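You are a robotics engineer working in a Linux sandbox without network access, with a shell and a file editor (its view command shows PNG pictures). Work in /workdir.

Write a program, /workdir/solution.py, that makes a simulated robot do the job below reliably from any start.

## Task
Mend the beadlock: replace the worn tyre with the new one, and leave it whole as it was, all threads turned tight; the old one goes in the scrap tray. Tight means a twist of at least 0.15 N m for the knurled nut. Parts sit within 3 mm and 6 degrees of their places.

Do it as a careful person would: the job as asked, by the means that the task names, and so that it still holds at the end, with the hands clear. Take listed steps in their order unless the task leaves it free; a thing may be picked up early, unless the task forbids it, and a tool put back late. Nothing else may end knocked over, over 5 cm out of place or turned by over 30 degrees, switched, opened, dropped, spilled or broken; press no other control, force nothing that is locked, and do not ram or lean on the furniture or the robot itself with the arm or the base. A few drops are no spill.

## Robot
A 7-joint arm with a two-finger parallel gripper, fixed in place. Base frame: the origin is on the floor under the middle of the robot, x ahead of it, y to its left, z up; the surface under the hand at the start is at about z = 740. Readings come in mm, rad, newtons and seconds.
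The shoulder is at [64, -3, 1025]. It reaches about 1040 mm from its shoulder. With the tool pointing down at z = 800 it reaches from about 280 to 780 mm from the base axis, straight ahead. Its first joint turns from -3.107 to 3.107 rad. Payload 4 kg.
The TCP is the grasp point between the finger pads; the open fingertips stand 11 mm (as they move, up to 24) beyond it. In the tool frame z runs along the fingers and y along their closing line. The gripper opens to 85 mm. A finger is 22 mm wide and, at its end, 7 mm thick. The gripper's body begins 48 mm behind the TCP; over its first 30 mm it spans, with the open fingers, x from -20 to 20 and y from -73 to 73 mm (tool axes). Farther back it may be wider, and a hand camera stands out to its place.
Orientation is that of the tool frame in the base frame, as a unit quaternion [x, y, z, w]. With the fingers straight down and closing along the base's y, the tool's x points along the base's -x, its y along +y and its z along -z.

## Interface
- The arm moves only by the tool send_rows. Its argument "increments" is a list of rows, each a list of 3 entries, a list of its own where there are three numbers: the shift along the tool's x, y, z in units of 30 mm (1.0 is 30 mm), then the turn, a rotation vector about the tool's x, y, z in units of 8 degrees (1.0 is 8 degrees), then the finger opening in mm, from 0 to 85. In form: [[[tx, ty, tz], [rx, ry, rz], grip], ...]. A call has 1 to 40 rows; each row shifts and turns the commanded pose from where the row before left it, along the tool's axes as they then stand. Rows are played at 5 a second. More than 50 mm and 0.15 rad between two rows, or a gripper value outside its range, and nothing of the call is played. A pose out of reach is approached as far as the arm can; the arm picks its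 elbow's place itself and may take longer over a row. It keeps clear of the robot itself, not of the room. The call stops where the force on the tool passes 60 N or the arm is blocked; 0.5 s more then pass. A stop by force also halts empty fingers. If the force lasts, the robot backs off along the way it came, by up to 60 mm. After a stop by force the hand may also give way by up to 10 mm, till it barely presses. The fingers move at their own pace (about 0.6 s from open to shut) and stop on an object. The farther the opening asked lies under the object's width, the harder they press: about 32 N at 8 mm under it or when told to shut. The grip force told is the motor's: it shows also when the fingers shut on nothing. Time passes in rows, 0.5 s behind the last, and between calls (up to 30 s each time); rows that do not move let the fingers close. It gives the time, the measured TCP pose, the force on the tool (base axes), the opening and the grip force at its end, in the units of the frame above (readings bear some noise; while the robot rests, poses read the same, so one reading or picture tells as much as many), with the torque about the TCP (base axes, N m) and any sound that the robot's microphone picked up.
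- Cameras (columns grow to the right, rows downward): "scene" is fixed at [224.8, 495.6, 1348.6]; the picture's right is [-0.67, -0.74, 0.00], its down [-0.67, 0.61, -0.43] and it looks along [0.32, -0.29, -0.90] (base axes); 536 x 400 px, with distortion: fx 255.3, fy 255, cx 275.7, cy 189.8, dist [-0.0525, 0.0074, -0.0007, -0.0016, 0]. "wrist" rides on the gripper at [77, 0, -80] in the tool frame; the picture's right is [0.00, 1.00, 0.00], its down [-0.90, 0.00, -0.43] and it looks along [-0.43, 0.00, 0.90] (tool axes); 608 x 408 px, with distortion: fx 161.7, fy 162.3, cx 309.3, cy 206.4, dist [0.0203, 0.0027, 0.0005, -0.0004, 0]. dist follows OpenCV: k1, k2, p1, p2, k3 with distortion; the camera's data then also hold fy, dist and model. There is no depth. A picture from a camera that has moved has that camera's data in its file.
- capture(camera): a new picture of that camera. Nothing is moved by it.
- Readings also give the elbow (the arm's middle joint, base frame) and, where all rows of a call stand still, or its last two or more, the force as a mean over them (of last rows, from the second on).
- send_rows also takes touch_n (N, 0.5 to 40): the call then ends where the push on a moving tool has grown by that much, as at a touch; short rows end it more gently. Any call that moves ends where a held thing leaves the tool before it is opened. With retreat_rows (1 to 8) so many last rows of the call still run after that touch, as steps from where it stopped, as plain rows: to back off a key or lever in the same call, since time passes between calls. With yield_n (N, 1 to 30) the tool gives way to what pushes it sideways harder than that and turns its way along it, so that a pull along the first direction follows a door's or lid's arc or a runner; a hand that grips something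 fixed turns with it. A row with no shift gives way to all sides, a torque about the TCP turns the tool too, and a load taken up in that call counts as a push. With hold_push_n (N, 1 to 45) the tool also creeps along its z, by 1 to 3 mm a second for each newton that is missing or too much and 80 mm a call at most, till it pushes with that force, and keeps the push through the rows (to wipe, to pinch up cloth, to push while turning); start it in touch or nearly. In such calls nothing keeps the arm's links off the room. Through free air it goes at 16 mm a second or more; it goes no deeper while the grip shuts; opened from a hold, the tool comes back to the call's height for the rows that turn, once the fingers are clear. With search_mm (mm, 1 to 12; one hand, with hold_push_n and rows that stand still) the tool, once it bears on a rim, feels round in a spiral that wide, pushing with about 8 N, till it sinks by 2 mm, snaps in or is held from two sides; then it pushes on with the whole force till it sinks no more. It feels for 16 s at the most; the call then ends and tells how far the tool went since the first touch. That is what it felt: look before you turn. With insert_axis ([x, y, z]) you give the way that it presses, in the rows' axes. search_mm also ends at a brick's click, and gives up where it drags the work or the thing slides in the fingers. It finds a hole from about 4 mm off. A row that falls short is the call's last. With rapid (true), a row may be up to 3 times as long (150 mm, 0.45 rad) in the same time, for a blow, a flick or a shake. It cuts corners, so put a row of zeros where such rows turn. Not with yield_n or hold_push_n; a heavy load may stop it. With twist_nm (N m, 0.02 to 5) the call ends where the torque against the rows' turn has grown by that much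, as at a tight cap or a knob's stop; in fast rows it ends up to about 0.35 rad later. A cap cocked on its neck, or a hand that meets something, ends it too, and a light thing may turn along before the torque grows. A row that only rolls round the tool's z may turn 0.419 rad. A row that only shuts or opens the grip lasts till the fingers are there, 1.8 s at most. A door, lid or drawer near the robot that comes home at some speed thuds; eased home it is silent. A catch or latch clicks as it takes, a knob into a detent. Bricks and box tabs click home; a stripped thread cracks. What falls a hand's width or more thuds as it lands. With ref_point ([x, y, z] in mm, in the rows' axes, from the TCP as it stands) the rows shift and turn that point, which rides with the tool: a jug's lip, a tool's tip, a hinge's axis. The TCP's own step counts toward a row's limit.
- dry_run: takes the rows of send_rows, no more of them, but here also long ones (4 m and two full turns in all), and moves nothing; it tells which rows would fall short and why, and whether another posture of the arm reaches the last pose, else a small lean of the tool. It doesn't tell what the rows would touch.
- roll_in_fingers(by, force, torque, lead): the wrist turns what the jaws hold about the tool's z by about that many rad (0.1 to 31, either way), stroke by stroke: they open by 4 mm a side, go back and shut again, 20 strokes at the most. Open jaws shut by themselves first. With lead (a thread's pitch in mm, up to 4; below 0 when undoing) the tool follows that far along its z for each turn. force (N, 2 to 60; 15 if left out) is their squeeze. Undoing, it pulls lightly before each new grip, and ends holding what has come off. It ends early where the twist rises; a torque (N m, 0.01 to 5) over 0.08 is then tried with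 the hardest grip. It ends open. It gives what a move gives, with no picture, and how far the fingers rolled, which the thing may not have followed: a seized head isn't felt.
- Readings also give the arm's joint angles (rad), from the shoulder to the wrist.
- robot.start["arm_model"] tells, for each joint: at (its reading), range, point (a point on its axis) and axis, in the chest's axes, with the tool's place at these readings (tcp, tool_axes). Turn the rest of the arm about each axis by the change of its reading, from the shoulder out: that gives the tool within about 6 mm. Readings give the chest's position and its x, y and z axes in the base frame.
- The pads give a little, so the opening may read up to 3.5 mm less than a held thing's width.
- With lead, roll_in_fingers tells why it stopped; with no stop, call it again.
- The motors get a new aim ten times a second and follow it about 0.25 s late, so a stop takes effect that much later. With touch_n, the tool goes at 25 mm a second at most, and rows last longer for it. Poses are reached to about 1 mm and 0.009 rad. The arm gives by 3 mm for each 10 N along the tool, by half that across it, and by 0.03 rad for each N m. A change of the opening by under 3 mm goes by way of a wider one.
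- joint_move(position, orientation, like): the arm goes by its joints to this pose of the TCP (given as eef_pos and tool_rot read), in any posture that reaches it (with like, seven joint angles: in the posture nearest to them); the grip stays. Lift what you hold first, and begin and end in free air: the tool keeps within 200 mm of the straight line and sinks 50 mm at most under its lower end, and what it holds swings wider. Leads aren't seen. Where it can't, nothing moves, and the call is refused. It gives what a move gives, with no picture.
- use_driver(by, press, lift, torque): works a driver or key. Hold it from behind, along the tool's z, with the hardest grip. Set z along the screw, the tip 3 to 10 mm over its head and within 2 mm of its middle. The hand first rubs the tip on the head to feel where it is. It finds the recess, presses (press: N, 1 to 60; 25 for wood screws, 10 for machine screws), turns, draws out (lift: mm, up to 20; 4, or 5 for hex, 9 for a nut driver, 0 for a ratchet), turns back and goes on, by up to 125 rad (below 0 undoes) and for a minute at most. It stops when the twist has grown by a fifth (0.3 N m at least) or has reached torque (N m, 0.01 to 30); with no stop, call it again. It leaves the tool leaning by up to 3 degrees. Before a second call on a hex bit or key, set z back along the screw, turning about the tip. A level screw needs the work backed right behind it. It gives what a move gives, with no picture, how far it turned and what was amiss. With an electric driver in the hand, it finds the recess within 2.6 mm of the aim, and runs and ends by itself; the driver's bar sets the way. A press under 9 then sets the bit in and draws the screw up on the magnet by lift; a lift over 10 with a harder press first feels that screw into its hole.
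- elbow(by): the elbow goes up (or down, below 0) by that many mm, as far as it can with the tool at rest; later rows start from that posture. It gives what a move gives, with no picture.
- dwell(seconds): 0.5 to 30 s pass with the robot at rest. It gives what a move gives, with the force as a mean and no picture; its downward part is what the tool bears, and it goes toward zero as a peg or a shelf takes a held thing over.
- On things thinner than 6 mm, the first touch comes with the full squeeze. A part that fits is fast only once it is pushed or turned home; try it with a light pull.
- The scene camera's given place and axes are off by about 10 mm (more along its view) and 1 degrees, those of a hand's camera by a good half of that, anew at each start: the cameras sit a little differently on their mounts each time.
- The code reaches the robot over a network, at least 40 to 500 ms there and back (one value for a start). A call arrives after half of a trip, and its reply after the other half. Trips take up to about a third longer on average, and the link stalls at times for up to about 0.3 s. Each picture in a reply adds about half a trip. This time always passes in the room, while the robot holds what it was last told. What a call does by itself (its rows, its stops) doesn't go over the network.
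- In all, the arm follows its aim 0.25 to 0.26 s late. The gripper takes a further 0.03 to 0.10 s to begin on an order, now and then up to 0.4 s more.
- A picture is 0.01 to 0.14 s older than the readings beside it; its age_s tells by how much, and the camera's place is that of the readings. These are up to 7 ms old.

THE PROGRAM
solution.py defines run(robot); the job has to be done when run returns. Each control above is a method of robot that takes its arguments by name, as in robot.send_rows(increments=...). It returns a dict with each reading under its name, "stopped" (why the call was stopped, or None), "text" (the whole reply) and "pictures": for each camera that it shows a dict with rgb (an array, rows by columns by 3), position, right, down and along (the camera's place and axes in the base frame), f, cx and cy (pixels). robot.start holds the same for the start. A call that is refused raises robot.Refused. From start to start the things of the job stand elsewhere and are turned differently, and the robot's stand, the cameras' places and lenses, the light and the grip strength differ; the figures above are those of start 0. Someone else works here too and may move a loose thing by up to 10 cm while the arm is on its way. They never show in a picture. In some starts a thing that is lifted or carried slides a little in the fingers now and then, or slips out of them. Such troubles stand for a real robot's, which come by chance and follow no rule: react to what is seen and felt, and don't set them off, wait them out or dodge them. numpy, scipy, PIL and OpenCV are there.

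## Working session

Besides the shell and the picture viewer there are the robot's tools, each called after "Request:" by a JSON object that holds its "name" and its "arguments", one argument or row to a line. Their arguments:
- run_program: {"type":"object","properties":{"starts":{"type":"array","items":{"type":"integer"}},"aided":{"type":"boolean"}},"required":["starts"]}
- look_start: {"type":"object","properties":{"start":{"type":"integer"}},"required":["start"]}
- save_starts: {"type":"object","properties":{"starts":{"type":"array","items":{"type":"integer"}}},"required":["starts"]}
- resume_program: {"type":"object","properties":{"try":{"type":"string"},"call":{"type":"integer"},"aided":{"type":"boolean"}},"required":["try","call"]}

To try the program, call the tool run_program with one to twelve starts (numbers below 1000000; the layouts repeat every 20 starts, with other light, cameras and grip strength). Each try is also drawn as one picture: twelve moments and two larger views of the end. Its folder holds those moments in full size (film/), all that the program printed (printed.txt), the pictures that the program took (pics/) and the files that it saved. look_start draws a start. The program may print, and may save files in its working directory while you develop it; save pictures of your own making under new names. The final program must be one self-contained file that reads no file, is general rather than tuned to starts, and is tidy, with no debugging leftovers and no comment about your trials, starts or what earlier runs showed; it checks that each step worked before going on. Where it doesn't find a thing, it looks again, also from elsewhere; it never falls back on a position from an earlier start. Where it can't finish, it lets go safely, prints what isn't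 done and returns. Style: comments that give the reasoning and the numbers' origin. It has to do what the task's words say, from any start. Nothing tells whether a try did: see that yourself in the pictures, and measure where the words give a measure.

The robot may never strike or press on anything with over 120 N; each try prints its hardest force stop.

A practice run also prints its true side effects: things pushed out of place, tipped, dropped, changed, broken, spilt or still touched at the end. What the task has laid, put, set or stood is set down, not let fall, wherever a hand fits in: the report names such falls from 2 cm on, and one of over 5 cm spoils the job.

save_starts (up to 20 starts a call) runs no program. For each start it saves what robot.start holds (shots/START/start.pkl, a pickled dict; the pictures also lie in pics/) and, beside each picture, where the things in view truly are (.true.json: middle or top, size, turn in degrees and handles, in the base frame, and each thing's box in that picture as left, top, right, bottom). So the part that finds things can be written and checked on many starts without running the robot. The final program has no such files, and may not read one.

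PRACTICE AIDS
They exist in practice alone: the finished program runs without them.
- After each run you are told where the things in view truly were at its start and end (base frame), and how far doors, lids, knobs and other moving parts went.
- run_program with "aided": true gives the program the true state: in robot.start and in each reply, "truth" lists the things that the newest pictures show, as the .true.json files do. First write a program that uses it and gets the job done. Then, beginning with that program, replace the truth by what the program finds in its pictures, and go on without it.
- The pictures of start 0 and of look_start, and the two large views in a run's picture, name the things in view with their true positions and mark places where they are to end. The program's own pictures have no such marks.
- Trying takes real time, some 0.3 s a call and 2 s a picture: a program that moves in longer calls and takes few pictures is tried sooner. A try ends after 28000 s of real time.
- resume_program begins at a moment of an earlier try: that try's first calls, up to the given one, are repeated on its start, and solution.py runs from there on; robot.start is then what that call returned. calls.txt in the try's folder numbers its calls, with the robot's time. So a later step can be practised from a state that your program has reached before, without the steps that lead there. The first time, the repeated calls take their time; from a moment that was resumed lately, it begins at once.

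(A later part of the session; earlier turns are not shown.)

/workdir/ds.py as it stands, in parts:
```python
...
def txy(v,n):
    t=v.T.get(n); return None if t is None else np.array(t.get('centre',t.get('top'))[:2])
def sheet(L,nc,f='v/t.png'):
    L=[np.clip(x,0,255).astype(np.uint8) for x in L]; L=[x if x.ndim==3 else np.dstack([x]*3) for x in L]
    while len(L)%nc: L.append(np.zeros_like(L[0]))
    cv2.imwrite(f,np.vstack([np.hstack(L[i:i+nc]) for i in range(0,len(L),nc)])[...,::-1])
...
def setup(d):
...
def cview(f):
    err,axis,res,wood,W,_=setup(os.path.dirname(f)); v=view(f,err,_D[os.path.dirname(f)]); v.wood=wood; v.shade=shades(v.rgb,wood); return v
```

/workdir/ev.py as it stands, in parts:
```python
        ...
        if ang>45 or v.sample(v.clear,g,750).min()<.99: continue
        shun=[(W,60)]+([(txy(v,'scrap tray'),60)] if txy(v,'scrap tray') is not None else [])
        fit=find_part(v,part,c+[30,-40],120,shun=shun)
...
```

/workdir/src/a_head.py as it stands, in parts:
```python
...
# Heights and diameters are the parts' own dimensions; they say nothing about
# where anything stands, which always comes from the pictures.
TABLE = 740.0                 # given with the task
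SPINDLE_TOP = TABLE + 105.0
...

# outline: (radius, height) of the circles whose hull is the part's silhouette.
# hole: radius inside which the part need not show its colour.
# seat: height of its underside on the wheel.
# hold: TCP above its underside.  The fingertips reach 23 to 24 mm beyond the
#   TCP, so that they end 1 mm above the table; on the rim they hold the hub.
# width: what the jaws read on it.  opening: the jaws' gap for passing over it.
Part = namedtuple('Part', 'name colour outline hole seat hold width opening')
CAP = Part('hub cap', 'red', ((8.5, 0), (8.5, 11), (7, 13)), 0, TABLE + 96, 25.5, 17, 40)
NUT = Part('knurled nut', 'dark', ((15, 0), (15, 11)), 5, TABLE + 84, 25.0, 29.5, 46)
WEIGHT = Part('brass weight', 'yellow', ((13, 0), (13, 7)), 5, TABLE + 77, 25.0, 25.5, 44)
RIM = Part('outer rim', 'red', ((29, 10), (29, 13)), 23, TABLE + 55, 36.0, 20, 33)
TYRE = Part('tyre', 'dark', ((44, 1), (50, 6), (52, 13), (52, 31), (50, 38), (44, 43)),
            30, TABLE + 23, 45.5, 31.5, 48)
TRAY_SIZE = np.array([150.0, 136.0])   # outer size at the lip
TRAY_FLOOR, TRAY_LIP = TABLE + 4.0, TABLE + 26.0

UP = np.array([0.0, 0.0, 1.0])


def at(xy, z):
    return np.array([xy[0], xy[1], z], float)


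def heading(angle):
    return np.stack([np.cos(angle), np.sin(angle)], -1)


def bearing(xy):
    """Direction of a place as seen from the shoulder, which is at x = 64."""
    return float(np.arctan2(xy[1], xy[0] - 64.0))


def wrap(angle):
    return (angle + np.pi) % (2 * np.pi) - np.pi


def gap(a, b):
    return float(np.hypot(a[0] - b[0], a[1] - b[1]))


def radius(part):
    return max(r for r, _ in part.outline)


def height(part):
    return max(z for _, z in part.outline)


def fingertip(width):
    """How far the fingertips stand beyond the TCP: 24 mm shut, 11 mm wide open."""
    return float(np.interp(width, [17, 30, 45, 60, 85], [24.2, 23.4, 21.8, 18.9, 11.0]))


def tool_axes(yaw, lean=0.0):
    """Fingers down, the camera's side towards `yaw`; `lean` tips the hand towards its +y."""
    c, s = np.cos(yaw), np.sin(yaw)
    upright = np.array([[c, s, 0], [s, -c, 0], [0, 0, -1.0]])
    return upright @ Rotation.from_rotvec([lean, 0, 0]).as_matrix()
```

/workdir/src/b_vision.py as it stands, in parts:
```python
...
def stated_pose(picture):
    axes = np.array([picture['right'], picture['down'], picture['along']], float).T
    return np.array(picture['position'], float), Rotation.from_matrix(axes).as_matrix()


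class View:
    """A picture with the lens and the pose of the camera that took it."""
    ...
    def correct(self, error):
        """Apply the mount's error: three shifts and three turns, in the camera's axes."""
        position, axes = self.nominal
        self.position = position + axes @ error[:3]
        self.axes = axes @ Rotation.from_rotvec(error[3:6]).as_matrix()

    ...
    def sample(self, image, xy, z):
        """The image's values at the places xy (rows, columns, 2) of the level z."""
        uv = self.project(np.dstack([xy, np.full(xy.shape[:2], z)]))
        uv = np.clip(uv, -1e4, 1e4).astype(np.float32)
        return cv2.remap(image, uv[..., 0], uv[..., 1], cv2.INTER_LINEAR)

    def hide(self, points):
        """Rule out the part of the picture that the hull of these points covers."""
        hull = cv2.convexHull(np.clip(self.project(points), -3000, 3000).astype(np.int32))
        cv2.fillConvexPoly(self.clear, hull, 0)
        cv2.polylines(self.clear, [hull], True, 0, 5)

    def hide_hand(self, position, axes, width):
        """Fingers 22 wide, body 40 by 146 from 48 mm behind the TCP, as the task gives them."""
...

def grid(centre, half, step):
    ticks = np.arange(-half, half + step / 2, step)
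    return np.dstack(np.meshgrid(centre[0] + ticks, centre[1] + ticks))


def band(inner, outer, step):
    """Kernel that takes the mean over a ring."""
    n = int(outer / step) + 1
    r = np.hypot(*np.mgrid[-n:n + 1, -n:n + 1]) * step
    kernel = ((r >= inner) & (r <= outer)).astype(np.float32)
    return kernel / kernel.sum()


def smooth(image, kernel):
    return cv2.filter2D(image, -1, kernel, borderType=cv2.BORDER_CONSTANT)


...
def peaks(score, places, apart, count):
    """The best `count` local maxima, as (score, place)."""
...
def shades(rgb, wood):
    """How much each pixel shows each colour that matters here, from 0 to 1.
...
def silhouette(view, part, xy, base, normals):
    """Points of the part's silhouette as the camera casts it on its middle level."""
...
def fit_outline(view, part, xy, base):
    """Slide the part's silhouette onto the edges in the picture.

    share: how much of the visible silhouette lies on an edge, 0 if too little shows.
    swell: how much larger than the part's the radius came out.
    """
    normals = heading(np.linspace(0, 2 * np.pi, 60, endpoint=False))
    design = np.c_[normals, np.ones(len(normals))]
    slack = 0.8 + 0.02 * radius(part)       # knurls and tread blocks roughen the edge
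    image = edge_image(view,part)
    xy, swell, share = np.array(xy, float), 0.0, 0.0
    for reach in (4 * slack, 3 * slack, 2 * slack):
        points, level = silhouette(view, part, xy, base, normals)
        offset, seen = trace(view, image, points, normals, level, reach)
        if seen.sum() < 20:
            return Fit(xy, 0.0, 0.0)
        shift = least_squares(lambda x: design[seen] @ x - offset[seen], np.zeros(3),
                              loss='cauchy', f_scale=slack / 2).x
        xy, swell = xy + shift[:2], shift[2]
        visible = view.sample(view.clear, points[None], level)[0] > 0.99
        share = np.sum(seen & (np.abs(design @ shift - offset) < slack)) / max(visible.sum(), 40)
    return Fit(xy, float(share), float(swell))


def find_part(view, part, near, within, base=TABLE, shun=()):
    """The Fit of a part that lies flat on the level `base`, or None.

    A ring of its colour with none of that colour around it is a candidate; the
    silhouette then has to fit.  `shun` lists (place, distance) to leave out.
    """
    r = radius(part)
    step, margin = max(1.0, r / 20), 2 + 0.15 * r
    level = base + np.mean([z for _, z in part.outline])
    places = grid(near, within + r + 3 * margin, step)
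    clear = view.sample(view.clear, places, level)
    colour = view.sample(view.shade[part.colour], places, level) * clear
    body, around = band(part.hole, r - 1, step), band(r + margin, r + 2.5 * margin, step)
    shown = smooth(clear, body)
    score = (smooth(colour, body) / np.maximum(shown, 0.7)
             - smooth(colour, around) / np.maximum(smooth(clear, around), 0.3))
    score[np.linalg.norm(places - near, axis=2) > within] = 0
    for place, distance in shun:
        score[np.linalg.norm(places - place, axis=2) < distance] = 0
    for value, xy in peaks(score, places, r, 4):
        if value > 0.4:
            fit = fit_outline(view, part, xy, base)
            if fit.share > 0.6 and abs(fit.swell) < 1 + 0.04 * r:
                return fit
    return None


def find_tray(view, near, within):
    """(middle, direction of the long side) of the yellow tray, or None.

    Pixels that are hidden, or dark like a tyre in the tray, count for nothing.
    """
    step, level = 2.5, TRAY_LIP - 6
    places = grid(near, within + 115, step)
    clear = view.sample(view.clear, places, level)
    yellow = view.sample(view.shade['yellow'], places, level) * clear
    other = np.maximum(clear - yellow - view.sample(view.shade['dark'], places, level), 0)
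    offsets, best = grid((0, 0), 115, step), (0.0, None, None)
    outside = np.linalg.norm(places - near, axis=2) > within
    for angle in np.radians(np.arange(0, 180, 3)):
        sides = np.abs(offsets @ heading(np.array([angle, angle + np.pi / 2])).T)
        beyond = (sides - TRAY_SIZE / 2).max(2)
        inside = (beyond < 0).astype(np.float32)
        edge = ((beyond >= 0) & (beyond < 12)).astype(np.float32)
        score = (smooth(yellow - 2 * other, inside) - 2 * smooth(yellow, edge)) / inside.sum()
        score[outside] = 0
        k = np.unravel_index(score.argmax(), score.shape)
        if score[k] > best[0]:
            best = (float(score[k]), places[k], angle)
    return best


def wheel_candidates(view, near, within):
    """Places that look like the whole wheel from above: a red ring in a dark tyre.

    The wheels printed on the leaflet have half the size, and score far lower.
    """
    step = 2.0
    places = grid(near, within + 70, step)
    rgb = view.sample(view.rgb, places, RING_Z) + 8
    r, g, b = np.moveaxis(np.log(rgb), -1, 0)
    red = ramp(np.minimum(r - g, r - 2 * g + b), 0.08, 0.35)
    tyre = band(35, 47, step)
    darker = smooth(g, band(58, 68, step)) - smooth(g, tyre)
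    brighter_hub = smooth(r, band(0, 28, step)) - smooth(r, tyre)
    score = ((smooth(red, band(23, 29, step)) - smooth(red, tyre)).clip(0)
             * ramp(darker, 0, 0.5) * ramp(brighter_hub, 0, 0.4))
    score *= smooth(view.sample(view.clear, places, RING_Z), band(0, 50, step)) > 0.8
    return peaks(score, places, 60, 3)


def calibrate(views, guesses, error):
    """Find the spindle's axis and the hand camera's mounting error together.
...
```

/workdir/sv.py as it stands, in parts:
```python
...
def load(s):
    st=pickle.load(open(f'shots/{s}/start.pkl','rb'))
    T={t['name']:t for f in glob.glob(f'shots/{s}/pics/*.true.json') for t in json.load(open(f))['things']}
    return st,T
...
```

View /workdir/v/t.png

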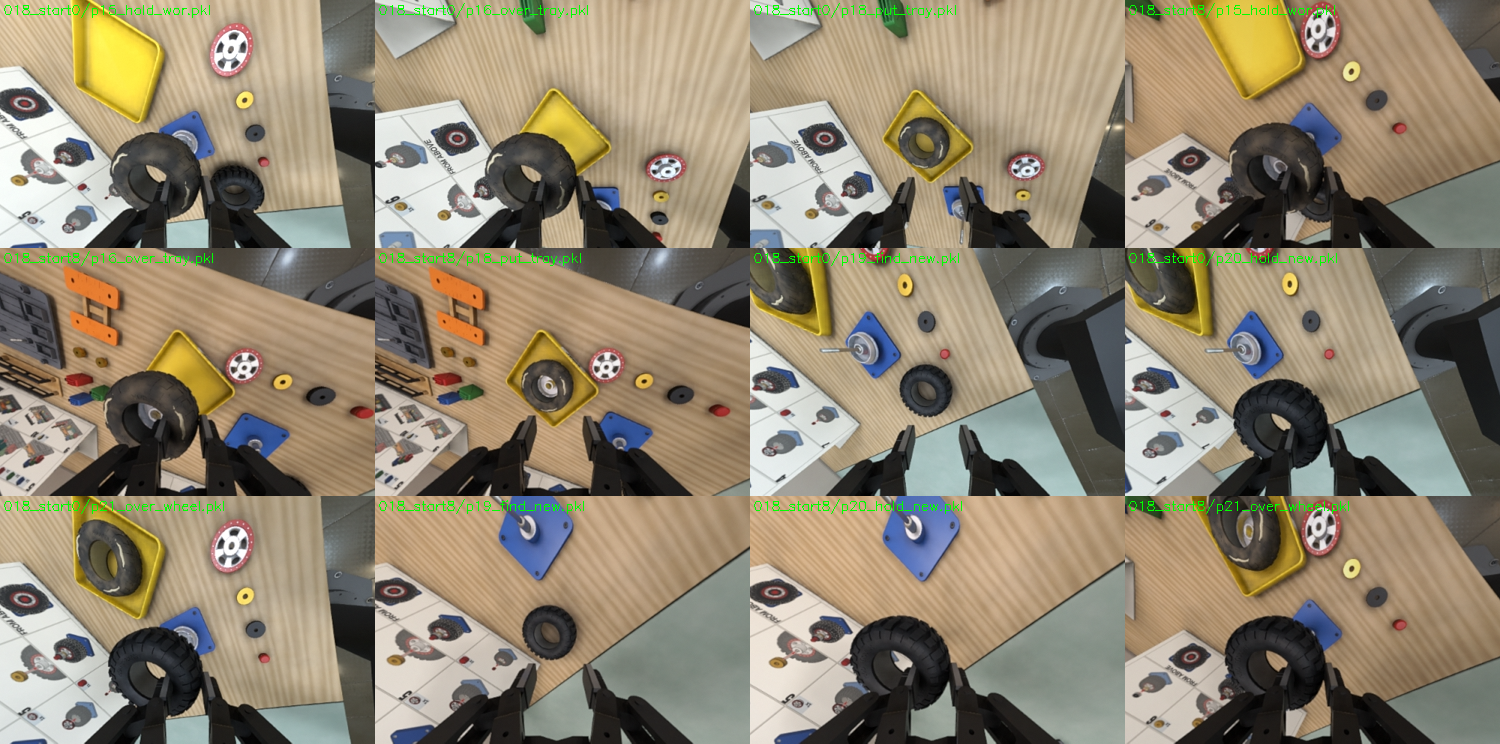

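```bash
cd /workdir; python3 - <<'EOF'
import re
p='src/a_head.py'; s=open(p).read()
a=s.index('# outline:'); b=s.index('TRAY_SIZE')
s=s[:a]+'''# outline: (radius, height) of the circles whose hull is the part's silhouette.
# hole: radius inside which the part need not show its colour.
# seat: height of its underside on the wheel.
# hold: TCP above its underside.  The fingertips reach 23 to 24 mm beyond the
#   TCP, so that they end 1 mm above the table; on the rim they hold the hub.
# width: what the jaws read on it.  opening: the jaws' gap for passing over it.
# aside, lean: a tyre is 104 mm across and the jaws open to 85, so they pinch its
#   wall, off its middle, and lean outward to keep the hand off the spindle.
Part = namedtuple('Part', 'name colour outline hole seat hold width opening aside lean',
                  defaults=(0.0, 0.0))
CAP = Part('hub cap', 'red', ((8.5, 0), (8.5, 11), (7, 13)), 0, TABLE + 96, 25.5, 17, 40)
NUT = Part('knurled nut', 'dark', ((15, 0), (15, 11)), 5, TABLE + 84, 25.0, 29.5, 46)
WEIGHT = Part('brass weight', 'yellow', ((13, 0), (13, 7)), 5, TABLE + 77, 25.0, 25.5, 44)
RIM = Part('outer rim', 'red', ((29, 10), (29, 13)), 23, TABLE + 55, 36.0, 20, 33)
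NEW = Part('new tyre', 'dark', ((44, 1), (50, 6), (52, 13), (52, 31), (50, 38), (44, 43)),
           30, TABLE + 23, 45.5, 31.5, 48, 42.3, np.radians(15))
WORN = NEW._replace(name='worn tyre')
THREAD_START = NUT.seat + 6.5          # the nut's underside when it first meets the thread
'''+s[b:]
s=s.replace('''UP = np.array([0.0, 0.0, 1.0])
''','''Place = namedtuple('Place', 'xy base')   # a part's middle, and the height of its underside
SHOULDER = np.array([64.0, -3.0])      # given with the task
CAMERA_OUT = 77.0                      # the hand camera's place along the tool's x
CARRY = TABLE + 165.0                  # TCP height at which a held tyre clears the spindle by 14
UP = np.array([0.0, 0.0, 1.0])
''').replace('''    """Direction of a place as seen from the shoulder, which is at x = 64."""
    return float(np.arctan2(xy[1], xy[0] - 64.0))''','''    """Direction of a place as seen from the shoulder."""
    return float(np.arctan2(xy[1] - SHOULDER[1], xy[0] - SHOULDER[0]))''')
s=s.rstrip('\n')+'''


def grip_point(part, place, yaw):
    """Where the TCP stands when it holds the part at that place."""
    return at(place.xy + part.aside * heading(yaw - np.pi / 2), place.base + part.hold)


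'''
open(p,'w').write(s)

p='src/b_vision.py'; s=open(p).read()
s=s.replace('''    image = edge_image(view,part)
''','''    # Shadows count as somewhat dark too, so dark things are traced by plain brightness.
    image = -np.log(view.rgb[..., 0] + 8) if part.colour == 'dark' else view.shade[part.colour]
''')
s=s.replace('''    def hide(self, points):''','''    def share(self, colour, xy, z, inner, outer):
        """How much of a ring at the level z shows this colour, of what is visible of it."""
        ring = xy + np.linspace(inner, outer, 8)[:, None, None] * heading(np.arange(63) / 10)
        clear = self.sample(self.clear, ring, z)
        return float((self.sample(self.shade[colour], ring, z) * clear).sum()
                     / max(clear.sum(), 40))

    def hide(self, points):''')
s=s.replace('''

def grid(centre''','''
    def hide_part(self, part, place):
        turn = heading(np.arange(21) * 0.3)
        self.hide(np.vstack([np.c_[place.xy + (r + 2) * turn, np.full(21, place.base + z)]
                             for r, z in part.outline]))


def grid(centre''',1)
a=s.index('def find_part('); b=s.index('def wheel_candidates')
s=s[:a]+'''def fits(fit, part):
    return fit.share > 0.6 and abs(fit.swell) < 1 + 0.04 * radius(part)


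def find_part(view, part, near, within, shun):
    """The Place of a part that lies flat on the table or in the tray, or None.

    A ring of its colour with none of that colour around it is a candidate; the
    silhouette then has to fit.  White around it would be a print on the leaflet.
    `shun` lists (place, distance) to leave out.
    """
    r = radius(part)
    step, margin = max(1.0, r / 20), 2 + 0.15 * r
    level = TABLE + np.mean([z for _, z in part.outline])
    places = grid(near, within + r + 3 * margin, step)
    clear = view.sample(view.clear, places, level)
    colour = view.sample(view.shade[part.colour], places, level) * clear
    body, around = band(part.hole, r - 1, step), band(r + margin, r + 2.5 * margin, step)
    score = (smooth(colour, body) / np.maximum(smooth(clear, body), 0.7)
             - smooth(colour, around) / np.maximum(smooth(clear, around), 0.3))
    score[np.linalg.norm(places - near, axis=2) > within] = 0
    for place, distance in shun:
        score[np.linalg.norm(places - place, axis=2) < distance] = 0
    for value, xy in peaks(score, places, r, 4):
        if value > 0.4 and view.share('white', xy, level, r + margin, r + 2.5 * margin) < 0.5:
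            in_tray = view.share('yellow', xy, level, r + margin, r + 1.5 * margin) > 0.6
            base = TRAY_FLOOR if in_tray else TABLE
            fit = fit_outline(view, part, xy, base)
            if fits(fit, part):
                return Place(fit.xy, base)
    return None


def level_on_spindle(view, part, axis):
    """Height of the underside of a part that is on the spindle, or None.

    The camera has to look from the side.  The part's middle is where the sight
    line through it crosses the spindle's axis.
    """
    distance = gap(axis, view.position)
    away = (axis - view.position[:2]) / distance
    for base in np.arange(part.seat, SPINDLE_TOP, 4):
        fit = fit_outline(view, part, axis, base)
        miss = fit.xy - axis
        if fits(fit, part) and abs(miss @ [-away[1], away[0]]) < 2.5:
            below = view.position[2] - base - np.mean([z for _, z in part.outline])
            return base + below * (1 - distance / (distance + miss @ away))
    return None


Tray = namedtuple('Tray', 'xy angle')      # its middle and the direction of its long side


def find_tray(view, near, within):
    """The yellow tray, or None.

    Pixels that are hidden, or dark like a tyre in the tray, count for nothing.
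    The score is about the share of the tray that shows, less what contradicts it.
    """
    step, level = 2.5, TRAY_LIP - 3
    places = grid(near, within + 115, step)
    clear = view.sample(view.clear, places, level)
    yellow = view.sample(view.shade['yellow'], places, level) * clear
    other = np.maximum(clear - yellow - view.sample(view.shade['dark'], places, level), 0)
    offsets, best, tray = grid((0, 0), 115, step), 0.3, None
    outside = np.linalg.norm(places - near, axis=2) > within
    for angle in np.radians(np.arange(0, 180, 4)):
        sides = np.abs(offsets @ heading(np.array([angle, angle + np.pi / 2])).T)
        beyond = (sides - TRAY_SIZE / 2).max(2)
        inside = (beyond < 0).astype(np.float32)
        edge = ((beyond >= 0) & (beyond < 12)).astype(np.float32)
        score = (smooth(yellow - 2 * other, inside) - 2 * smooth(yellow, edge)) / inside.sum()
        score[outside] = 0
        k = np.unravel_index(score.argmax(), score.shape)
        if score[k] > best:
            best, tray = score[k], Tray(places[k], angle)
    return tray


'''+s[b:]
open(p,'w').write(s.rstrip('\n')+'\n\n\n')
EOF
cat > src/c_arm.py <<'EOF'
# -------------------------------------------------------------------- moving
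class Unfinished(Exception):
    """A step has failed, and there is nothing left to try."""


class Retry(Exception):
    """A step went amiss, but the hand is empty and the step can be begun anew."""


class Arm:
    """Rows count from the commanded pose, so this keeps track of it."""

    def __init__(self, robot):
        self.robot = robot
        self.load = None               # the Part between the fingers
        self.opening, self.lean, self.heard = 85.0, 0.0, ''
        self.read(robot.start)
        self.adopt()

    def read(self, reply):
        self.position = np.array(reply['eef_pos'], float)
        self.axes = Rotation.from_quat(reply['tool_rot']).as_matrix()
        self.joints, self.width = reply['joint angles'], reply['grip_width']
        self.force = np.array(reply.get('mean force', reply['wrist_force']), float)
        self.heard += reply['text'].partition('heard:')[2].split('\n')[0]
        return reply.get('stopped')

    def adopt(self):
        """After a stop the commanded pose is the measured one, to within a mm or so."""
        rough = bearing(self.position) + self.joints[6]     # tells which full turn it is
        self.yaw = rough + wrap(np.arctan2(self.axes[1, 0], self.axes[0, 0]) - rough)
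        self.aim, self.exact = self.position.copy(), False

    def jump(self, target, yaw, lean=0.0, like=None):
        """Go by the joints.  This sets the commanded pose anew, so errors don't add up."""
        turn = Rotation.from_matrix(tool_axes(yaw, lean)).as_quat()
        stopped = self.read(self.robot.joint_move(
            position=[float(x) for x in target], orientation=turn.tolist(),
            like=[float(q) for q in like or self.joints]))
        self.aim, self.yaw, self.lean, self.exact = np.array(target, float), yaw, lean, True
        if stopped:
            self.adopt()

    def move(self, target=None, yaw=None, lean=None, opening=None, step=30.0, rest=0, **guard):
        """Go straight, `step` mm a row, then stand for `rest` rows.  Returns why it stopped."""
        target = self.aim if target is None else np.array(target, float)
        yaw = self.yaw if yaw is None else yaw
        lean = self.lean if lean is None else lean
        self.opening = self.opening if opening is None else float(opening)
        shift, turn = target - self.aim, np.array([yaw - self.yaw, lean - self.lean])
        count = int(np.ceil(max(np.linalg.norm(shift) / step, np.linalg.norm(turn) / 0.14)))
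        poses = [tool_axes(*([self.yaw, self.lean] + turn * k))
                 for k in np.linspace(0, 1, count + 1)]
        rows = [[(a.T @ shift / count / 30).tolist(),
                 (Rotation.from_matrix(a.T @ b).as_rotvec() / np.radians(8)).tolist(),
                 self.opening] for a, b in zip(poses, poses[1:])]
        rows += [[[0, 0, 0], [0, 0, 0], self.opening]] * rest
        stopped = None
        while rows and not stopped:
            stopped = self.read(self.robot.send_rows(increments=rows[:40], **guard))
            rows = rows[40:]
        self.aim, self.yaw, self.lean = target, yaw, lean
        if stopped:
            self.adopt()
        if self.load and self.width < self.load.width / 2:
            self.load = None
            raise Retry('it slipped out of the fingers')
        if stopped and 'left the tool' in stopped and not self.load:
            return self.move(target, yaw, lean, None, step, rest, **guard)   # word of an old slip
        return stopped

    def go(self, *pose, **how):
        """A move through free air, which nothing should stop."""
        stopped = self.move(*pose, **how)
        if stopped:
            raise Unfinished('the arm was ' + stopped)

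    def feel(self, target, step=2.0, force=5.0):
        """Go slowly until a touch; returns how far short of the target's height that was.

        A stop takes 0.25 s, which at 2 mm a row adds 8 N at most.  Under 5 N the
        noise of the reading would set it off.
        """
        self.move(target, step=step, touch_n=force)
        return self.position[2] - target[2]

    def rise(self):
        if self.aim[2] < CARRY - 1:
            self.go(at(self.aim, CARRY))
        if not self.exact:
            self.jump(self.aim, self.yaw, self.lean)

    def travel(self, xy, yaw, lean=0.0, opening=None, z=CARRY):
        """Up first, then across; it ends at rest, as a picture needs."""
        self.rise()
        self.go(at(xy, z), yaw, lean, opening, rest=2)

    def roll(self, by, **how):
        """Turn the nut stroke by stroke along its thread, whose pitch is 1 mm."""
        stopped = self.read(self.robot.roll_in_fingers(by=by, force=30, lead=np.sign(by), **how))
        self.adopt()
        self.opening = 0.0 if self.width < NUT.width + 3 else NUT.opening
        return stopped or ''


class Eye:
    """The hand camera, with what has been learnt of its mount and of the light."""

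    def __init__(self, arm):
        self.arm = arm
        self.error, self.offset, self.wood = np.zeros(6), np.zeros(3), None

    def look(self):
        arm = self.arm
        picture = arm.robot.capture(camera='wrist')['pictures']['wrist']
        position, axes = stated_pose(picture)
        view = View(picture, position - self.offset, axes)
        view.correct(self.error)
        view.tool = arm.position, arm.axes
        view.hide_hand(arm.position, arm.axes, arm.width)
        if self.wood is not None:
            view.shade = shades(view.rgb, self.wood)
        return view

    def learn(self, views, wheel):
        """Calibrate on views of the wheel; returns its axis, or None if they disagree.

        The camera's stated place is off against the tool's readings by a constant
        shift in the base frame too.  That is what does not turn with the hand.
        """
        turning = np.vstack([np.c_[view.tool[1][:2, :2], np.eye(2)] for view in views])
        apart = np.concatenate([(view.nominal[0] - view.tool[0])[:2] for view in views])
        shift = np.r_[np.linalg.lstsq(turning, apart, rcond=None)[0][2:], 0]
        self.offset = self.offset + shift
        for view in views:
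            view.nominal = view.nominal[0] - shift, view.nominal[1]
            view.correct(np.zeros(6))
        above = [view for view in views if gap(view.position, wheel) < 40]
        guesses = [wheel_candidates(view, wheel, 40)[0][1] for view in above]
        error, axis, _ = calibrate(above, guesses, np.zeros(6))
        for view in views:
            view.correct(error)
        error, axis, misfit = calibrate(views, [axis] * len(views), error)
        if misfit > 0.4:               # edges are traced to 0.1 or 0.2 mm
            return None
        self.error = error
        # Most of what lies 80 to 150 mm from the wheel is bare table.
        ring = axis + np.arange(80, 150, 3.0)[:, None, None] * heading(np.arange(126) / 20)
        self.wood = np.median(np.vstack([
            view.sample(view.rgb, ring, TABLE)[view.sample(view.clear, ring, TABLE) > 0.99]
            for view in views]), 0)
        for view in views:
            view.shade = shades(view.rgb, self.wood)
        return axis


EOF
cat > src/d_job.py <<'EOF'
# ------------------------------------------------------------------ the table
def hand_points(opening):
    """Points on the hand's underside in tool axes: fingers, knuckles, body and camera."""
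    half, tip = opening / 2, fingertip(opening)
    section = [(half + 8, tip), (half + 12, tip - 20), (half + 24, tip - 40), (75, -48), (40, -48)]
    points = [(x, side * y, z) for y, z in section for side in (-1, 1) for x in (-14, 14)]
    return np.array(points + [(x, y, -58) for x in (50, 80, 108) for y in (-30, 0, 30)])


class Bench:
    """A map of the table round the wheel, and where the loose things were last seen."""
    STEP = 4.0

    def __init__(self, views, axis):
        self.axis, self.tray = axis, None
        self.where = {part: Place(axis, part.seat) for part in (CAP, NUT, WEIGHT, RIM, WORN)}
        self.cells = grid(axis, 340, self.STEP)
        seen = np.array([self.shows(view, view.clear) for view in views])
        # A cell is bare if any view shows wood there.  The leaflet is white in all
        # of them, once the gaps of its prints are closed.
        self.bare = np.any(seen & [self.shows(view, view.shade['wood']) for view in views], 0)
        white = [ndimage.binary_closing(self.shows(view, view.shade['white']), iterations=6)
                 for view in views]
        leaflet = np.all(white | ~seen, 0) & seen.any(0) & (self.distance(axis) > 80)
        self.leaflet = ndimage.binary_opening(leaflet & ~self.bare, iterations=2)

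    def shows(self, view, image):
        return smooth(view.sample(image, self.cells, TABLE), band(0, 6, self.STEP)) > 0.6

    def distance(self, xy):
        return np.linalg.norm(self.cells - xy, axis=2)

    def on_wheel(self, place):
        return gap(place.xy, self.axis) < 5

    def heights(self, but):
        """The top of what stands on each cell, leaving out one part."""
        top = np.where(self.leaflet, 2000.0, TABLE)
        discs = [(self.axis, 60, TABLE + 6), (self.axis, 30, TABLE + 41),   # plate, inner rim
                 (self.axis, 5, SPINDLE_TOP)]
        discs += [(place.xy, radius(part), place.base + height(part))
                  for part, place in self.where.items() if part != but]
        for xy, r, z in discs:
            top = np.where(self.distance(xy) <= r, np.maximum(top, z), top)
        if self.tray:
            sides = heading(self.tray.angle + np.array([0, np.pi / 2]))
            beyond = (np.abs((self.cells - self.tray.xy) @ sides.T) - TRAY_SIZE / 2).max(2)
            top = np.maximum(top, np.select([beyond > 0, beyond > -6], [0, TRAY_LIP], TABLE + 1))
        return top

    def room(self, top, tcp, yaw, lean, opening):
        """How near the hand comes to anything that stands on the table."""
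        hand = tcp + hand_points(opening) @ tool_axes(yaw, lean).T
        near = (top > TABLE + 5) & (self.distance(tcp[:2]) < 160)
        beside = np.linalg.norm(hand[:, None, :2] - self.cells[near], axis=2)
        return float(np.maximum(beside, hand[:, None, 2] - top[near]).min(initial=50))

    def best_yaw(self, part, place, wish):
        """The hand's turn for this part and place: with room, and near the wish.

        The last joint turns 3.05 either way of the bearing.  Leaning towards the
        robot adds reach, so a tyre is pinched within 1.3 of that side.
        """
        top, middle = self.heights(part), bearing(place.xy)
        turns = np.arange(-2.7, -0.25, 0.15) if part.lean else np.arange(-2.7, 2.75, 0.15)
        yaws = np.r_[np.clip(wish - middle, turns[0], turns[-1]), turns] + middle
        return float(max(yaws, key=lambda yaw: min(self.room(
            top, grip_point(part, place, yaw), yaw, part.lean, part.opening + 6), 25)
            - 5 * abs(yaw - wish)))

    def free_spot(self, part):
        """Bare wood near the wheel, with 45 mm for the fingers all round if it can be had.

        The hand and its camera stand out 110 mm, which sets the distance from the
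        spindle and from the leaflet.
        """
        free = self.bare & (self.heights(part) == TABLE)
        margin = ndimage.distance_transform_edt(free) * self.STEP - radius(part)
        from_leaflet = ndimage.distance_transform_edt(~self.leaflet) * self.STEP
        from_wheel, reach = self.distance(self.axis), self.distance(SHOULDER)
        score = np.minimum(margin, 45) + 0.5 * np.minimum(from_leaflet, 130) - 0.2 * from_wheel
        score[(margin < 15) | (from_wheel < 120) | (reach < 280) | (reach > 680)] = -np.inf
        k = np.unravel_index(score.argmax(), score.shape)
        if np.isinf(score[k]):
            raise Unfinished('there is no free place for the ' + part.name)
        return Place(self.cells[k], TABLE)

    def still_free(self, view, part, place):
        """Strike off the map what has come to lie near this place since the survey."""
        near = self.distance(place.xy) < radius(part) + 25
        taken = near & self.shows(view, view.clear) & self.shows(view, sum(
            view.shade[colour] for colour in ('dark', 'yellow', 'red')))
        self.bare &= ~taken
        return taken.sum() < 4


# -------------------------------------------------------------------- the job
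class Job:
    def __init__(self, robot):
        self.arm = Arm(robot)
        self.eye = Eye(self.arm)
        self.bench = None
        self.turned = dict.fromkeys((CAP, NUT, WEIGHT, RIM, WORN, NEW), 0.0)   # since the start
        self.grip_yaw, self.grip_shift = 0.0, np.zeros(3)

    # ---- finding things
    def survey(self):
        """Find the wheel, calibrate the hand camera on it, and map the table."""
        arm, eye = self.arm, self.eye
        for wheel in self.wheel_guesses():
            middle = bearing(wheel)
            yaw = middle + 1.5
            arm.jump(at(wheel - CAMERA_OUT * heading(yaw), TABLE + 220), yaw,
                     like=[middle, 0.6, 0, 1.3, 0, 1.2, 1.5])       # elbow up, over the table
            arm.go(rest=1)
            score, wheel = wheel_candidates(eye.look(), wheel, 200)[0]
            if score < 0.3:            # seen from above, the wheel scores 0.55 or more
                continue
            views = []
            for turn, back, z in ((1.5, 1, 220), (1.5, 0, 150), (0, 1, 150),
                                  (-1.5, 1, 220), (-1.5, 0, 150)):
                yaw = bearing(wheel) + turn
                arm.go(at(wheel - back * CAMERA_OUT * heading(yaw), TABLE + z), yaw, rest=2)
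                views.append(eye.look())
            axis = eye.learn(views, wheel)
            if axis is not None:
                break
        else:
            raise Unfinished('the wheel was not found')
        bench = self.bench = Bench(views, axis)
        bench.tray = self.seek('scrap tray', axis, lambda view: find_tray(view, axis, 320), views)
        bench.where[NEW] = self.seek(NEW.name, axis,
                                     lambda view: self.spot(view, NEW, axis, 320), views)

    def wheel_guesses(self):
        """What the fixed camera shows, twice over, and then places all round in reach."""
        for _ in range(2):
            picture = self.arm.robot.capture(camera='scene')['pictures']['scene']
            view = View(picture, *stated_pose(picture))
            for score, xy in wheel_candidates(view, SHOULDER, 800):
                if score > 0.15 and 300 < gap(xy, SHOULDER) < 720:
                    yield xy
        ahead = bearing(self.arm.position)
        for turn in (0, 0.5, -0.5):
            yield SHOULDER + 480 * heading(ahead + turn)

    def seek(self, name, near, find, views=()):
        """Try `find` on these views, then on new ones from above and around a place."""
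        for view in views:
            found = find(view)
            if found:
                return found
        top, middle = self.bench.heights(None), bearing(near)
        for out, way in ((0, 0), (110, np.pi), (130, -1.6), (130, 1.6), (110, 0)):
            over = near + out * heading(middle + way)
            for yaw in (bearing(over) - 1.5, bearing(over) + 1.5):
                tcp = at(over - CAMERA_OUT * heading(yaw), CARRY)
                if 280 < gap(tcp, SHOULDER) < 700 and self.bench.room(top, tcp, yaw, 0, 85) > 10:
                    self.arm.travel(tcp, yaw, opening=None if self.arm.load else 85)
                    found = find(self.look())
                    if found:
                        return found
        raise Unfinished('the %s was not found' % name)

    def look(self):
        view, arm = self.eye.look(), self.arm
        if arm.load:
            view.hide_part(arm.load, self.held_place())
        return view

    def spot(self, view, part, near, within=160):
        """Where this view shows the part: on the spindle or lying near a place."""
        bench = self.bench
        if gap(near, bench.axis) < 100 and 40 < gap(view.position, bench.axis) < 140 \
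                and part in bench.where:
            base = level_on_spindle(view, part, bench.axis)
            if base is not None:
                return Place(bench.axis, base)
        shun = [(bench.axis, 40 + radius(part))]
        shun += [(place.xy, radius(other)) for other, place in bench.where.items()
                 if other != part and other.colour == part.colour]
        place = find_part(view, part, near, within, shun)
        return None if place and part == NEW and place.base == TRAY_FLOOR else place

    def hover(self, part, place):
        """Go to where the fingers point at the part; returns the hand's turn."""
        wish = bearing(place.xy) - np.pi / 2
        yaw = self.bench.best_yaw(part, place, wish)
        target, along = grip_point(part, place, yaw), tool_axes(yaw, part.lean)[:, 2]
        self.arm.travel(target + along * (CARRY - target[2]) / along[2], yaw, part.lean,
                        part.opening if part.lean else 60)
        return yaw

    def locate(self, part):
        """Hover over the part and measure it from there, following it if it was moved."""
        where = self.bench.where
        for _ in range(5):
            last = where[part]
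            yaw = self.hover(part, last)
            view = self.look()
            where[part] = self.seek(part.name, last.xy,
                                    lambda view: self.spot(view, part, last.xy), [view])
            if gap(where[part].xy, last.xy) < 8 and gap(view.tool[0], self.arm.position) < 1:
                return yaw
        raise Retry('it could not be measured')

    # ---- taking and setting down
    def held_place(self):
        arm = self.arm
        middle = self.held_point(Place(np.zeros(2), 0.0), arm.yaw)
        return Place((arm.position - middle)[:2], arm.position[2] - middle[2])

    def held_point(self, place, yaw):
        """Where the TCP has to stand for the held part to be at this place."""
        return grip_point(self.arm.load, place, yaw) + tool_axes(yaw) @ self.grip_shift

    def grasp(self, part):
        arm, bench = self.arm, self.bench
        yaw = self.locate(part)
        place = bench.where[part]
        if bench.on_wheel(place) and abs(place.base - part.seat) < 4:
            place = place._replace(base=part.seat)
        target, axes = grip_point(part, place, yaw), tool_axes(yaw, part.lean)
        # On a tyre the inner finger has less play than the outer one.
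        entry = target + axes[:, 1] * (2.5 if part.lean else 0)
        # 45 mm higher, the fingertips clear whatever may have been pushed under them.
        arm.go(entry - 45 * axes[:, 2], opening=part.opening, step=20)
        if arm.feel(entry, step=5, force=7) > 2.5:
            arm.go(arm.aim - 45 * axes[:, 2], step=15)
            raise Retry('a finger met something')
        if part.lean:
            arm.go(target, opening=part.width + 6.5, rest=1)
        arm.go(opening=0, rest=4)
        if abs(arm.width - part.width) > 3:
            width = arm.width
            self.let_go(part)
            raise Retry('the jaws closed to %.0f mm' % width)
        # The jaws centre the part along their line; along x it stays where it was seen.
        arm.load, self.grip_yaw = part, yaw
        self.grip_shift = (arm.position - target) @ tool_axes(yaw) * [1, 0, 1]

    def lift(self):
        """Slowly until the part is clear of the spindle, or of its neighbours."""
        arm, part = self.arm, self.arm.load
        place = self.bench.where[part]
        clear = SPINDLE_TOP + 3 if self.bench.on_wheel(place) else TRAY_LIP
        if arm.move(at(arm.aim, clear + part.hold), step=5, touch_n=15):
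            arm.feel(at(arm.aim, place.base + part.hold - 3))
            self.let_go(part)
            raise Retry('it stuck on the way up')
        arm.rise()

    def let_go(self, part):
        """Open no more than needed, and draw the fingers out along their length."""
        arm = self.arm
        if arm.load:
            self.turned[part] += arm.yaw - self.grip_yaw
        arm.load = None
        if part.lean:
            arm.go(opening=part.width + 8.5, rest=2)
            arm.go(arm.aim + 3 * arm.axes[:, 1], opening=part.opening)
        else:
            arm.go(opening=part.opening, rest=3)
        arm.go(arm.aim - 45 * arm.axes[:, 2], step=15)
        arm.rise()

    def set_down(self, place, yaw, over):
        """Lower the held part by touch from `over`; returns how high above its place it rests."""
        arm = self.arm
        target = self.held_point(place, yaw)
        arm.go(at(target, target[2] + over - place.base), yaw, step=20, rest=1)
        if target[2] + 20 < arm.aim[2] and place.base < TRAY_LIP:
            if arm.move(target + 12 * UP, step=5, touch_n=5):
                return arm.position[2] - target[2]
        return arm.feel(target - 8 * UP) - 8

    def park(self):
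        """Set the held part down on free table."""
        arm, bench, part = self.arm, self.bench, self.arm.load
        for _ in range(6):
            place = bench.free_spot(part)
            yaw = bench.best_yaw(part, place, bearing(place.xy) - np.pi / 2)
            arm.travel(self.held_point(place, yaw), yaw, part.lean)
            if not bench.still_free(self.look(), part, place):
                continue
            if self.set_down(place, yaw, TABLE + height(NEW) + 8) < 10:
                bench.where[part] = place
                return self.let_go(part)
            bench.bare &= bench.distance(place.xy) > radius(part) + 15
        raise Unfinished('the %s could not be set down' % part.name)

    # ---- the steps
    def attempt(self, step, part):
        """Run a step; after a slip or a miss, look for the part and begin it anew."""
        for _ in range(7):
            try:
                return step(part)
            except Retry as trouble:
                print('%s: %s; trying again' % (part.name, trouble))
                if 'slipped' in str(trouble):
                    middle = self.arm.position[:2] - part.aside * heading(self.arm.yaw - np.pi / 2)
                    if gap(middle, self.bench.axis) < 15:
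                        self.bench.where[part] = Place(self.bench.axis, part.seat)
                    else:
                        self.bench.where[part] = Place(middle, TABLE)
                    self.arm.go(opening=part.opening, rest=3)
        raise Unfinished('the %s failed time and again' % part.name)

    def take_off(self, part):
        self.grasp(part)
        if part == NUT and self.bench.on_wheel(self.bench.where[NUT]):
            self.unscrew()
        self.lift()
        self.park()

    def unscrew(self):
        """The thread is six turns long; a call turns it by about two."""
        arm = self.arm
        arm.load = None                # the fingers open between the strokes
        for _ in range(7):
            if 'come off' in arm.roll(-31):
                arm.load, self.grip_shift = NUT, np.zeros(3)
                return
        self.let_go(NUT)
        raise Retry('it did not come off its thread')

    def scrap(self, part):
        arm, bench = self.arm, self.bench
        self.grasp(part)
        if bench.on_wheel(bench.where[part]):
            self.shake_off_inner_rim()
        self.lift()
        for _ in range(5):
            last = bench.tray.xy
            yaw = bench.best_yaw(part, Place(last, TRAY_FLOOR), bearing(last) - np.pi / 2)
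            arm.travel(self.held_point(Place(last, TRAY_FLOOR), yaw)[:2] - 45 * heading(yaw),
                       yaw, part.lean)     # held back, so that the tyre doesn't hide the tray
            bench.tray = self.seek('scrap tray', last, lambda view: find_tray(view, last, 140),
                                   [self.look()])
            if gap(bench.tray.xy, last) > 25:
                continue
            place = Place(bench.tray.xy, TRAY_FLOOR)
            yaw = bench.best_yaw(part, place, yaw)
            arm.travel(self.held_point(place, yaw), yaw, part.lean)
            if self.set_down(place, yaw, TRAY_LIP + 15) < 10:     # on the lip it would be 22
                break
        else:
            self.park()
            raise Retry('it did not go into the tray')
        bench.where[part] = place
        self.let_go(part)
        arm.go(opening=85, rest=2)
        bench.where[part] = self.seek(part.name, place.xy,
                                      lambda view: self.spot(view, part, place.xy), [self.look()])
        if bench.where[part].base != TRAY_FLOOR:
            raise Retry('it lies outside the tray')

    def shake_off_inner_rim(self):
        """The loose inner rim may come up in the tyre; the spindle can work it out.

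        Once the tyre is 20 mm up, it meets no force from the side unless the rim
        is still in it.
        """
        arm = self.arm
        seated, across = arm.aim.copy(), arm.axes[:, 0]
        for size in (3.5, 4.5, 5.5, 5.5):
            for k in range(1, 7):
                arm.go(seated + 2.5 * k * UP + across * size * (-1) ** k, step=4, rest=1)
            pushes = []
            for side in (-1, 1):
                arm.go(seated + 22 * UP + across * 5 * side, step=4, rest=4)
                pushes.append(arm.force @ across)
            arm.go(seated + 22 * UP, step=4)
            if pushes[0] - pushes[1] < 1.5:
                return
            arm.feel(seated)
        self.let_go(WORN)
        raise Retry('the inner rim is stuck in it')

    def put_on(self, part):
        arm, bench = self.arm, self.bench
        self.grasp(part)
        place = bench.where[part]
        if bench.on_wheel(place) and (part == NUT or abs(place.base - part.seat) < 3):
            self.make_fast(part)
        else:
            self.lift()
            self.thread_on(part)
            self.make_fast(part)
        self.let_go(part)
        bench.where[part] = Place(bench.axis, part.seat)
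        self.locate(part)
        place = bench.where[part]
        if not bench.on_wheel(place) or abs(place.base - part.seat) > 3:
            raise Retry('it is not on its seat')

    def thread_on(self, part):
        """Over the spindle and down, turned as it was at first."""
        arm, bench = self.arm, self.bench
        middle = bearing(bench.axis)
        yaw = middle - np.pi / 2
        if part in (CAP, WEIGHT, RIM):
            yaw = middle + np.clip(wrap(self.grip_yaw - self.turned[part] - middle), -2.7, 2.7)
        place = Place(bench.axis, THREAD_START if part == NUT else part.seat)
        arm.travel(self.held_point(place, yaw), yaw, part.lean)
        high = self.set_down(place, yaw, SPINDLE_TOP + 6)
        if high > 4:                   # it stands on the spindle's tip or on a rim's edge
            seated = arm.position[2] - high
            arm.move(rest=3, hold_push_n=6, search_mm=5)
            arm.adopt()
            high = arm.position[2] - seated
        if high > 6:
            arm.move(at(arm.aim, CARRY), step=5, touch_n=15)
            self.park()
            raise Retry('it did not go on')

    def make_fast(self, part):
        arm = self.arm
        if part == NUT:
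            # Twice the 0.15 N m asked for, as the reading chatters by up to 0.1.
            arm.load = None
            for _ in range(7):
                if 'torque asked' in arm.roll(31, torque=0.33):
                    return
            self.let_go(NUT)
            raise Retry('it did not turn tight')
        if part == CAP:
            arm.heard = ''
            for force in (14, 20):     # it snaps home at about 10 N
                arm.feel(arm.aim - 16 * UP, force=force)
                if 'snap' in arm.heard:
                    return

    def give_up(self):
        """Set down what is held, and take the hand away."""
        arm = self.arm
        for _ in range(2):
            try:
                if arm.load:
                    self.park()
                arm.go(opening=max(arm.width + 14, arm.opening) if arm.width < 70 else 85, rest=3)
                return arm.rise()
            except (Retry, Unfinished, arm.robot.Refused):
                if arm.load:
                    arm.feel(at(arm.aim, TABLE + 20), step=5)
                    arm.load = None


def run(robot):
    job = Job(robot)
    steps = [('take off the ' + part.name, job.take_off, part) for part in (CAP, NUT, WEIGHT, RIM)]
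    steps += [('put the worn tyre in the scrap tray', job.scrap, WORN)]
    steps += [('put on the ' + part.name, job.put_on, part)
              for part in (NEW, RIM, WEIGHT, NUT, CAP)]
    try:
        job.survey()
        while steps:
            job.attempt(*steps[0][1:])
            del steps[0]
        job.arm.go(at(job.arm.aim, TABLE + 220), opening=85)
        print('The new tyre is on, the wheel is whole and tight, the worn tyre is in the tray.')
    except (Unfinished, robot.Refused) as trouble:
        print('Stopped: %s.  Not done: %s.' % (trouble, ', '.join(step[0] for step in steps)))
        job.give_up()
EOF
cat > src/z_dev.py <<'EOF'


# ======================= development wrapper (never in the final file) =======================
import pickle, time, traceback
np.set_printoptions(precision=1, suppress=True, linewidth=200)
LOG = open('log.txt', 'w')
def log(*a): print(*a, file=LOG, flush=True)
SKIP = ('t:','eef_pos','tool_rot','wrist_force','torque','grip_width','grasp_force','joint angles','elbow','chest','joints allow','mean force')
SHORT = {'hub cap':'cap','knurled nut':'nut','brass hub weight':'wgt','outer rim':'rim','inner rim':'inn','new tyre':'new','worn tyre':'worn','scrap tray':'tray'}
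ALIAS = {'brass weight':'brass hub weight'}
class Spy:
    def __init__(s, robot):
        s.r = robot; s.start = robot.start; s.Refused = robot.Refused; s.n = 0; s.job = None; s.truth = {}
    def __getattr__(s, name):
        def call(**kw):
            o = getattr(s.r, name)(**kw); s.n += 1
            if name == 'capture':
                cam = kw['camera']; pic = dict(o['pictures'][cam]); a = s.job.arm; tr = o.get('truth') or []
                pic.update(p=a.position.copy(), R=a.axes.copy(), w=a.width, truth=tr, load=a.load and a.load.name, offset=s.job.eye.offset, error=s.job.eye.error, wood=s.job.eye.wood)
                pickle.dump(pic, open('p%03d.pkl' % s.n, 'wb'))
                s.truth = {t['name']: t for t in tr if 'centre' in t}
                log(s.n, 'PIC', ' '.join('%s%s y%s t%s' % (SHORT[k], str([int(x) for x in t['centre']]).replace(' ',''), int(t['yaw']), t.get('tilt')) for k, t in s.truth.items() if k in SHORT))
            elif 'eef_pos' in o:
                arg = {k: v for k, v in kw.items() if k not in ('increments','like','orientation','position')}
                if 'increments' in kw: arg = '%dr g%.0f %s' % (len(kw['increments']), kw['increments'][-1][2], ' '.join('%s=%s' % x for x in arg.items()))
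                R = Rotation.from_quat(o['tool_rot']).as_matrix()
                ex = ' / '.join(l for l in o['text'].split('\n') if not l.startswith(SKIP))
                ex = ex.split('; the commanded pose')[0].replace('the force on the tool changed by as much as was asked', 'TOUCH')
                log(s.n, 't%.0f' % o['t'], name[:4], arg or '', '->', '%.1f %.1f %.1f' % tuple(o['eef_pos']), 'y%.2f' % np.arctan2(R[1,0], R[0,0]), 'F %.1f %.1f %.1f' % tuple(o.get('mean force', o['wrist_force'])), 'w%.1f' % o['grip_width'], ex)
            return o
        return call
def brief(x):
    if isinstance(x, Part): return x.name
    if isinstance(x, View): return 'view'
    if isinstance(x, (float, np.floating)): return '%.2f' % x
    if isinstance(x, (Place, Tray)): return '(%.1f,%.1f;%.1f)' % (x[0][0], x[0][1], x[1])
    if isinstance(x, np.ndarray) and x.size < 7: return str(x)
    if x is None or isinstance(x, (bool, int, str, np.bool_)): return str(x)
    return '.'
def traced(f, name, before=False):
    def g(*a, **k):
        if before: log('>>', name, *[brief(x) for x in a[1:]])
        t = time.process_time(); r = f(*a, **k); t = time.process_time() - t
        if not before: log('    ', name, *[b for b in map(brief, a) if b not in ('.', 'view')], '=', brief(r), '(%.1fs)' % t if t > 1 else '')
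        return r
    return g
for _n in ('find_part', 'level_on_spindle', 'find_tray'): globals()[_n] = traced(globals()[_n], _n)
for _c, _n in ((Bench,'best_yaw'),(Bench,'free_spot'),(Bench,'still_free'),(Job,'set_down'),(Eye,'learn')): setattr(_c, _n, traced(getattr(_c, _n), _n))
for _n in ('take_off','scrap','put_on'): setattr(Job, _n, traced(getattr(Job, _n), _n, True))
_print = print
def print(*a, **k):
    _print(*a, **k)
    if 'file' not in k: log('!!', *a)
_init = Job.__init__
def _job_init(s, robot): robot.job = s; _init(s, robot)
Job.__init__ = _job_init
_survey = Job.survey
def _survey2(s):
    _survey(s); b = s.bench
    pickle.dump(dict(bare=b.bare, leaflet=b.leaflet, axis=b.axis, top=b.heights(None)), open('bench.pk', 'wb'))
Job.survey = _survey2
_set_down = Job.set_down
def _set_down2(s, place, yaw, over):
    a = s.arm
    if 'truth' in a.robot.start:
        v = s.eye.look(); h = s.held_place(); t = a.robot.truth.get(ALIAS.get(a.load.name, a.load.name))
        f = fit_outline(v, a.load, h.xy, h.base); T = tool_axes(a.yaw)[:2, :2]
        if t: log('     HELD', a.load.name, 'true', (np.array(t['centre'][:2]) - h.xy) @ T, 'dz %.1f' % (t['centre'][2] - h.base - (11 if a.load == RIM else height(a.load) / 2)), 'tilt', t.get('tilt'), 'seen', (f.xy - h.xy) @ T, '%.2f %.2f' % f[1:])
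    return _set_down(s, place, yaw, over)
Job.set_down = _set_down2
_run = run
def run(robot):
    try: _run(Spy(robot))
    except Exception: print(traceback.format_exc()[-600:])
EOF
mkdir -p old; mv src/arm0.py old/
cat > mk.sh <<'EOF'
#!/bin/bash
cd /workdir; if [ "$1" = final ]; then cat src/[a-d]_*.py > solution.py; else cat src/[a-d]_*.py src/z_dev.py > solution.py; fi
python3 -m py_compile solution.py && (python3 -m pyflakes solution.py 2>/dev/null | head); wc -l solution.py
EOF
chmod +x mk.sh; ./mk.sh
cat > /tmp/a.py <<'EOF'
exec(open('ds.py').read())
for f in ('src/c_arm.py','src/d_job.py'): exec(open(f).read())
L=[]
for s in (0,2,3,7,8,13):
    d='runs/018_start%d'%s; V=[cview(f) for f in sorted(glob.glob(d+'/p*cal*'))]; W=setup(d)[1]
    b=Bench(V,W); b.tray=next(filter(None,(find_tray(v,W,320) for v in V))); b.where[NEW]=next(filter(None,(find_part(v,NEW,W,320,[(W,92)]) for v in V)))
    print(s,b.tray.xy-txy(V[0],'scrap tray'),b.where[NEW].xy-txy(V[0],'new tyre'),end=' ')
    for p in (CAP,NUT,WEIGHT,RIM): b.where[p]=b.free_spot(p); print(round(b.best_yaw(p,b.where[p],bearing(b.where[p].xy)-np.pi/2)-bearing(b.where[p].xy),2),end=' ')
    for p,pl in ((WORN,b.where[WORN]),(WORN,Place(b.tray.xy,TRAY_FLOOR)),(NEW,b.where[NEW])): print('T',round(b.best_yaw(p,pl,bearing(pl.xy)-np.pi/2)-bearing(pl.xy),2),end=' ')
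    im=np.dstack([b.bare*120,b.leaflet*200,(b.heights(None)>740)*250]); L.append(cv2.resize(im[::-1].astype(np.uint8),None,fx=2,fy=2,interpolation=0))
    for tag,p in (('cal4',CAP),('nut',NUT),('find_wor',WORN),('put_wheel',NEW),('on_out',RIM),('on_bra',WEIGHT),('on_knu',NUT),('on_hub',CAP)):
        for f in glob.glob(d+'/p*_%s.pkl'%tag):
            l=level_on_spindle(cview(f),p,W); print(tag,l and round(l-p.seat,1),end=' ')
    print()
sheet(L,3)
EOF
python3 /tmp/a.py
```

```text
1114 solution.py
0 [-0.05  1.16] [-0.7  -0.05] -1.95 -1.2 -1.57 -1.57 T -1.57 T -1.2 T -1.57 cal4 2.3 nut 1.2 find_wor 1.0 put_wheel 2.6 on_out 0.7 on_bra 0.4 on_knu 1.1 on_hub 3.1 
2 [-0.21  0.03] [0.29 0.68] -2.1 -0.9 -1.65 -1.57 T -1.57 T -1.35 T -1.57 cal4 2.2 nut 0.7 find_wor -0.3 
3 [0.34 1.59] [ 0.4  -0.12] 0.3 -1.57 -1.2 -1.57 T -1.57 T -1.57 T -1.57 cal4 2.6 nut 1.0 find_wor -0.3 
7 [-6.52 -2.72] [-2.68  0.59] -1.95 -1.2 -1.57 -1.57 T -1.57 T -1.57 T -1.2 cal4 2.3 nut 1.9 find_wor 0.3 put_wheel None on_out -11.6 
8 [3.58 4.25] [-0.01  1.07] -1.57 -1.2 -0.6 -1.57 T -1.57 T -1.8 T -1.57 cal4 2.4 nut 0.2 find_wor 1.7 put_wheel None on_out -11.8 on_bra None on_knu 5.8 on_hub 4.2 
13 [-2.79  2.7 ] [-0.3  -0.27] -1.8 -0.15 -1.05 -1.05 T -1.57 T -1.5 T -1.57 cal4 2.2 nut 1.2 find_wor 1.1 put_wheel 3.5 on_out 1.5 on_bra 2.2 on_knu 0.6 on_hub 3.3 
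```

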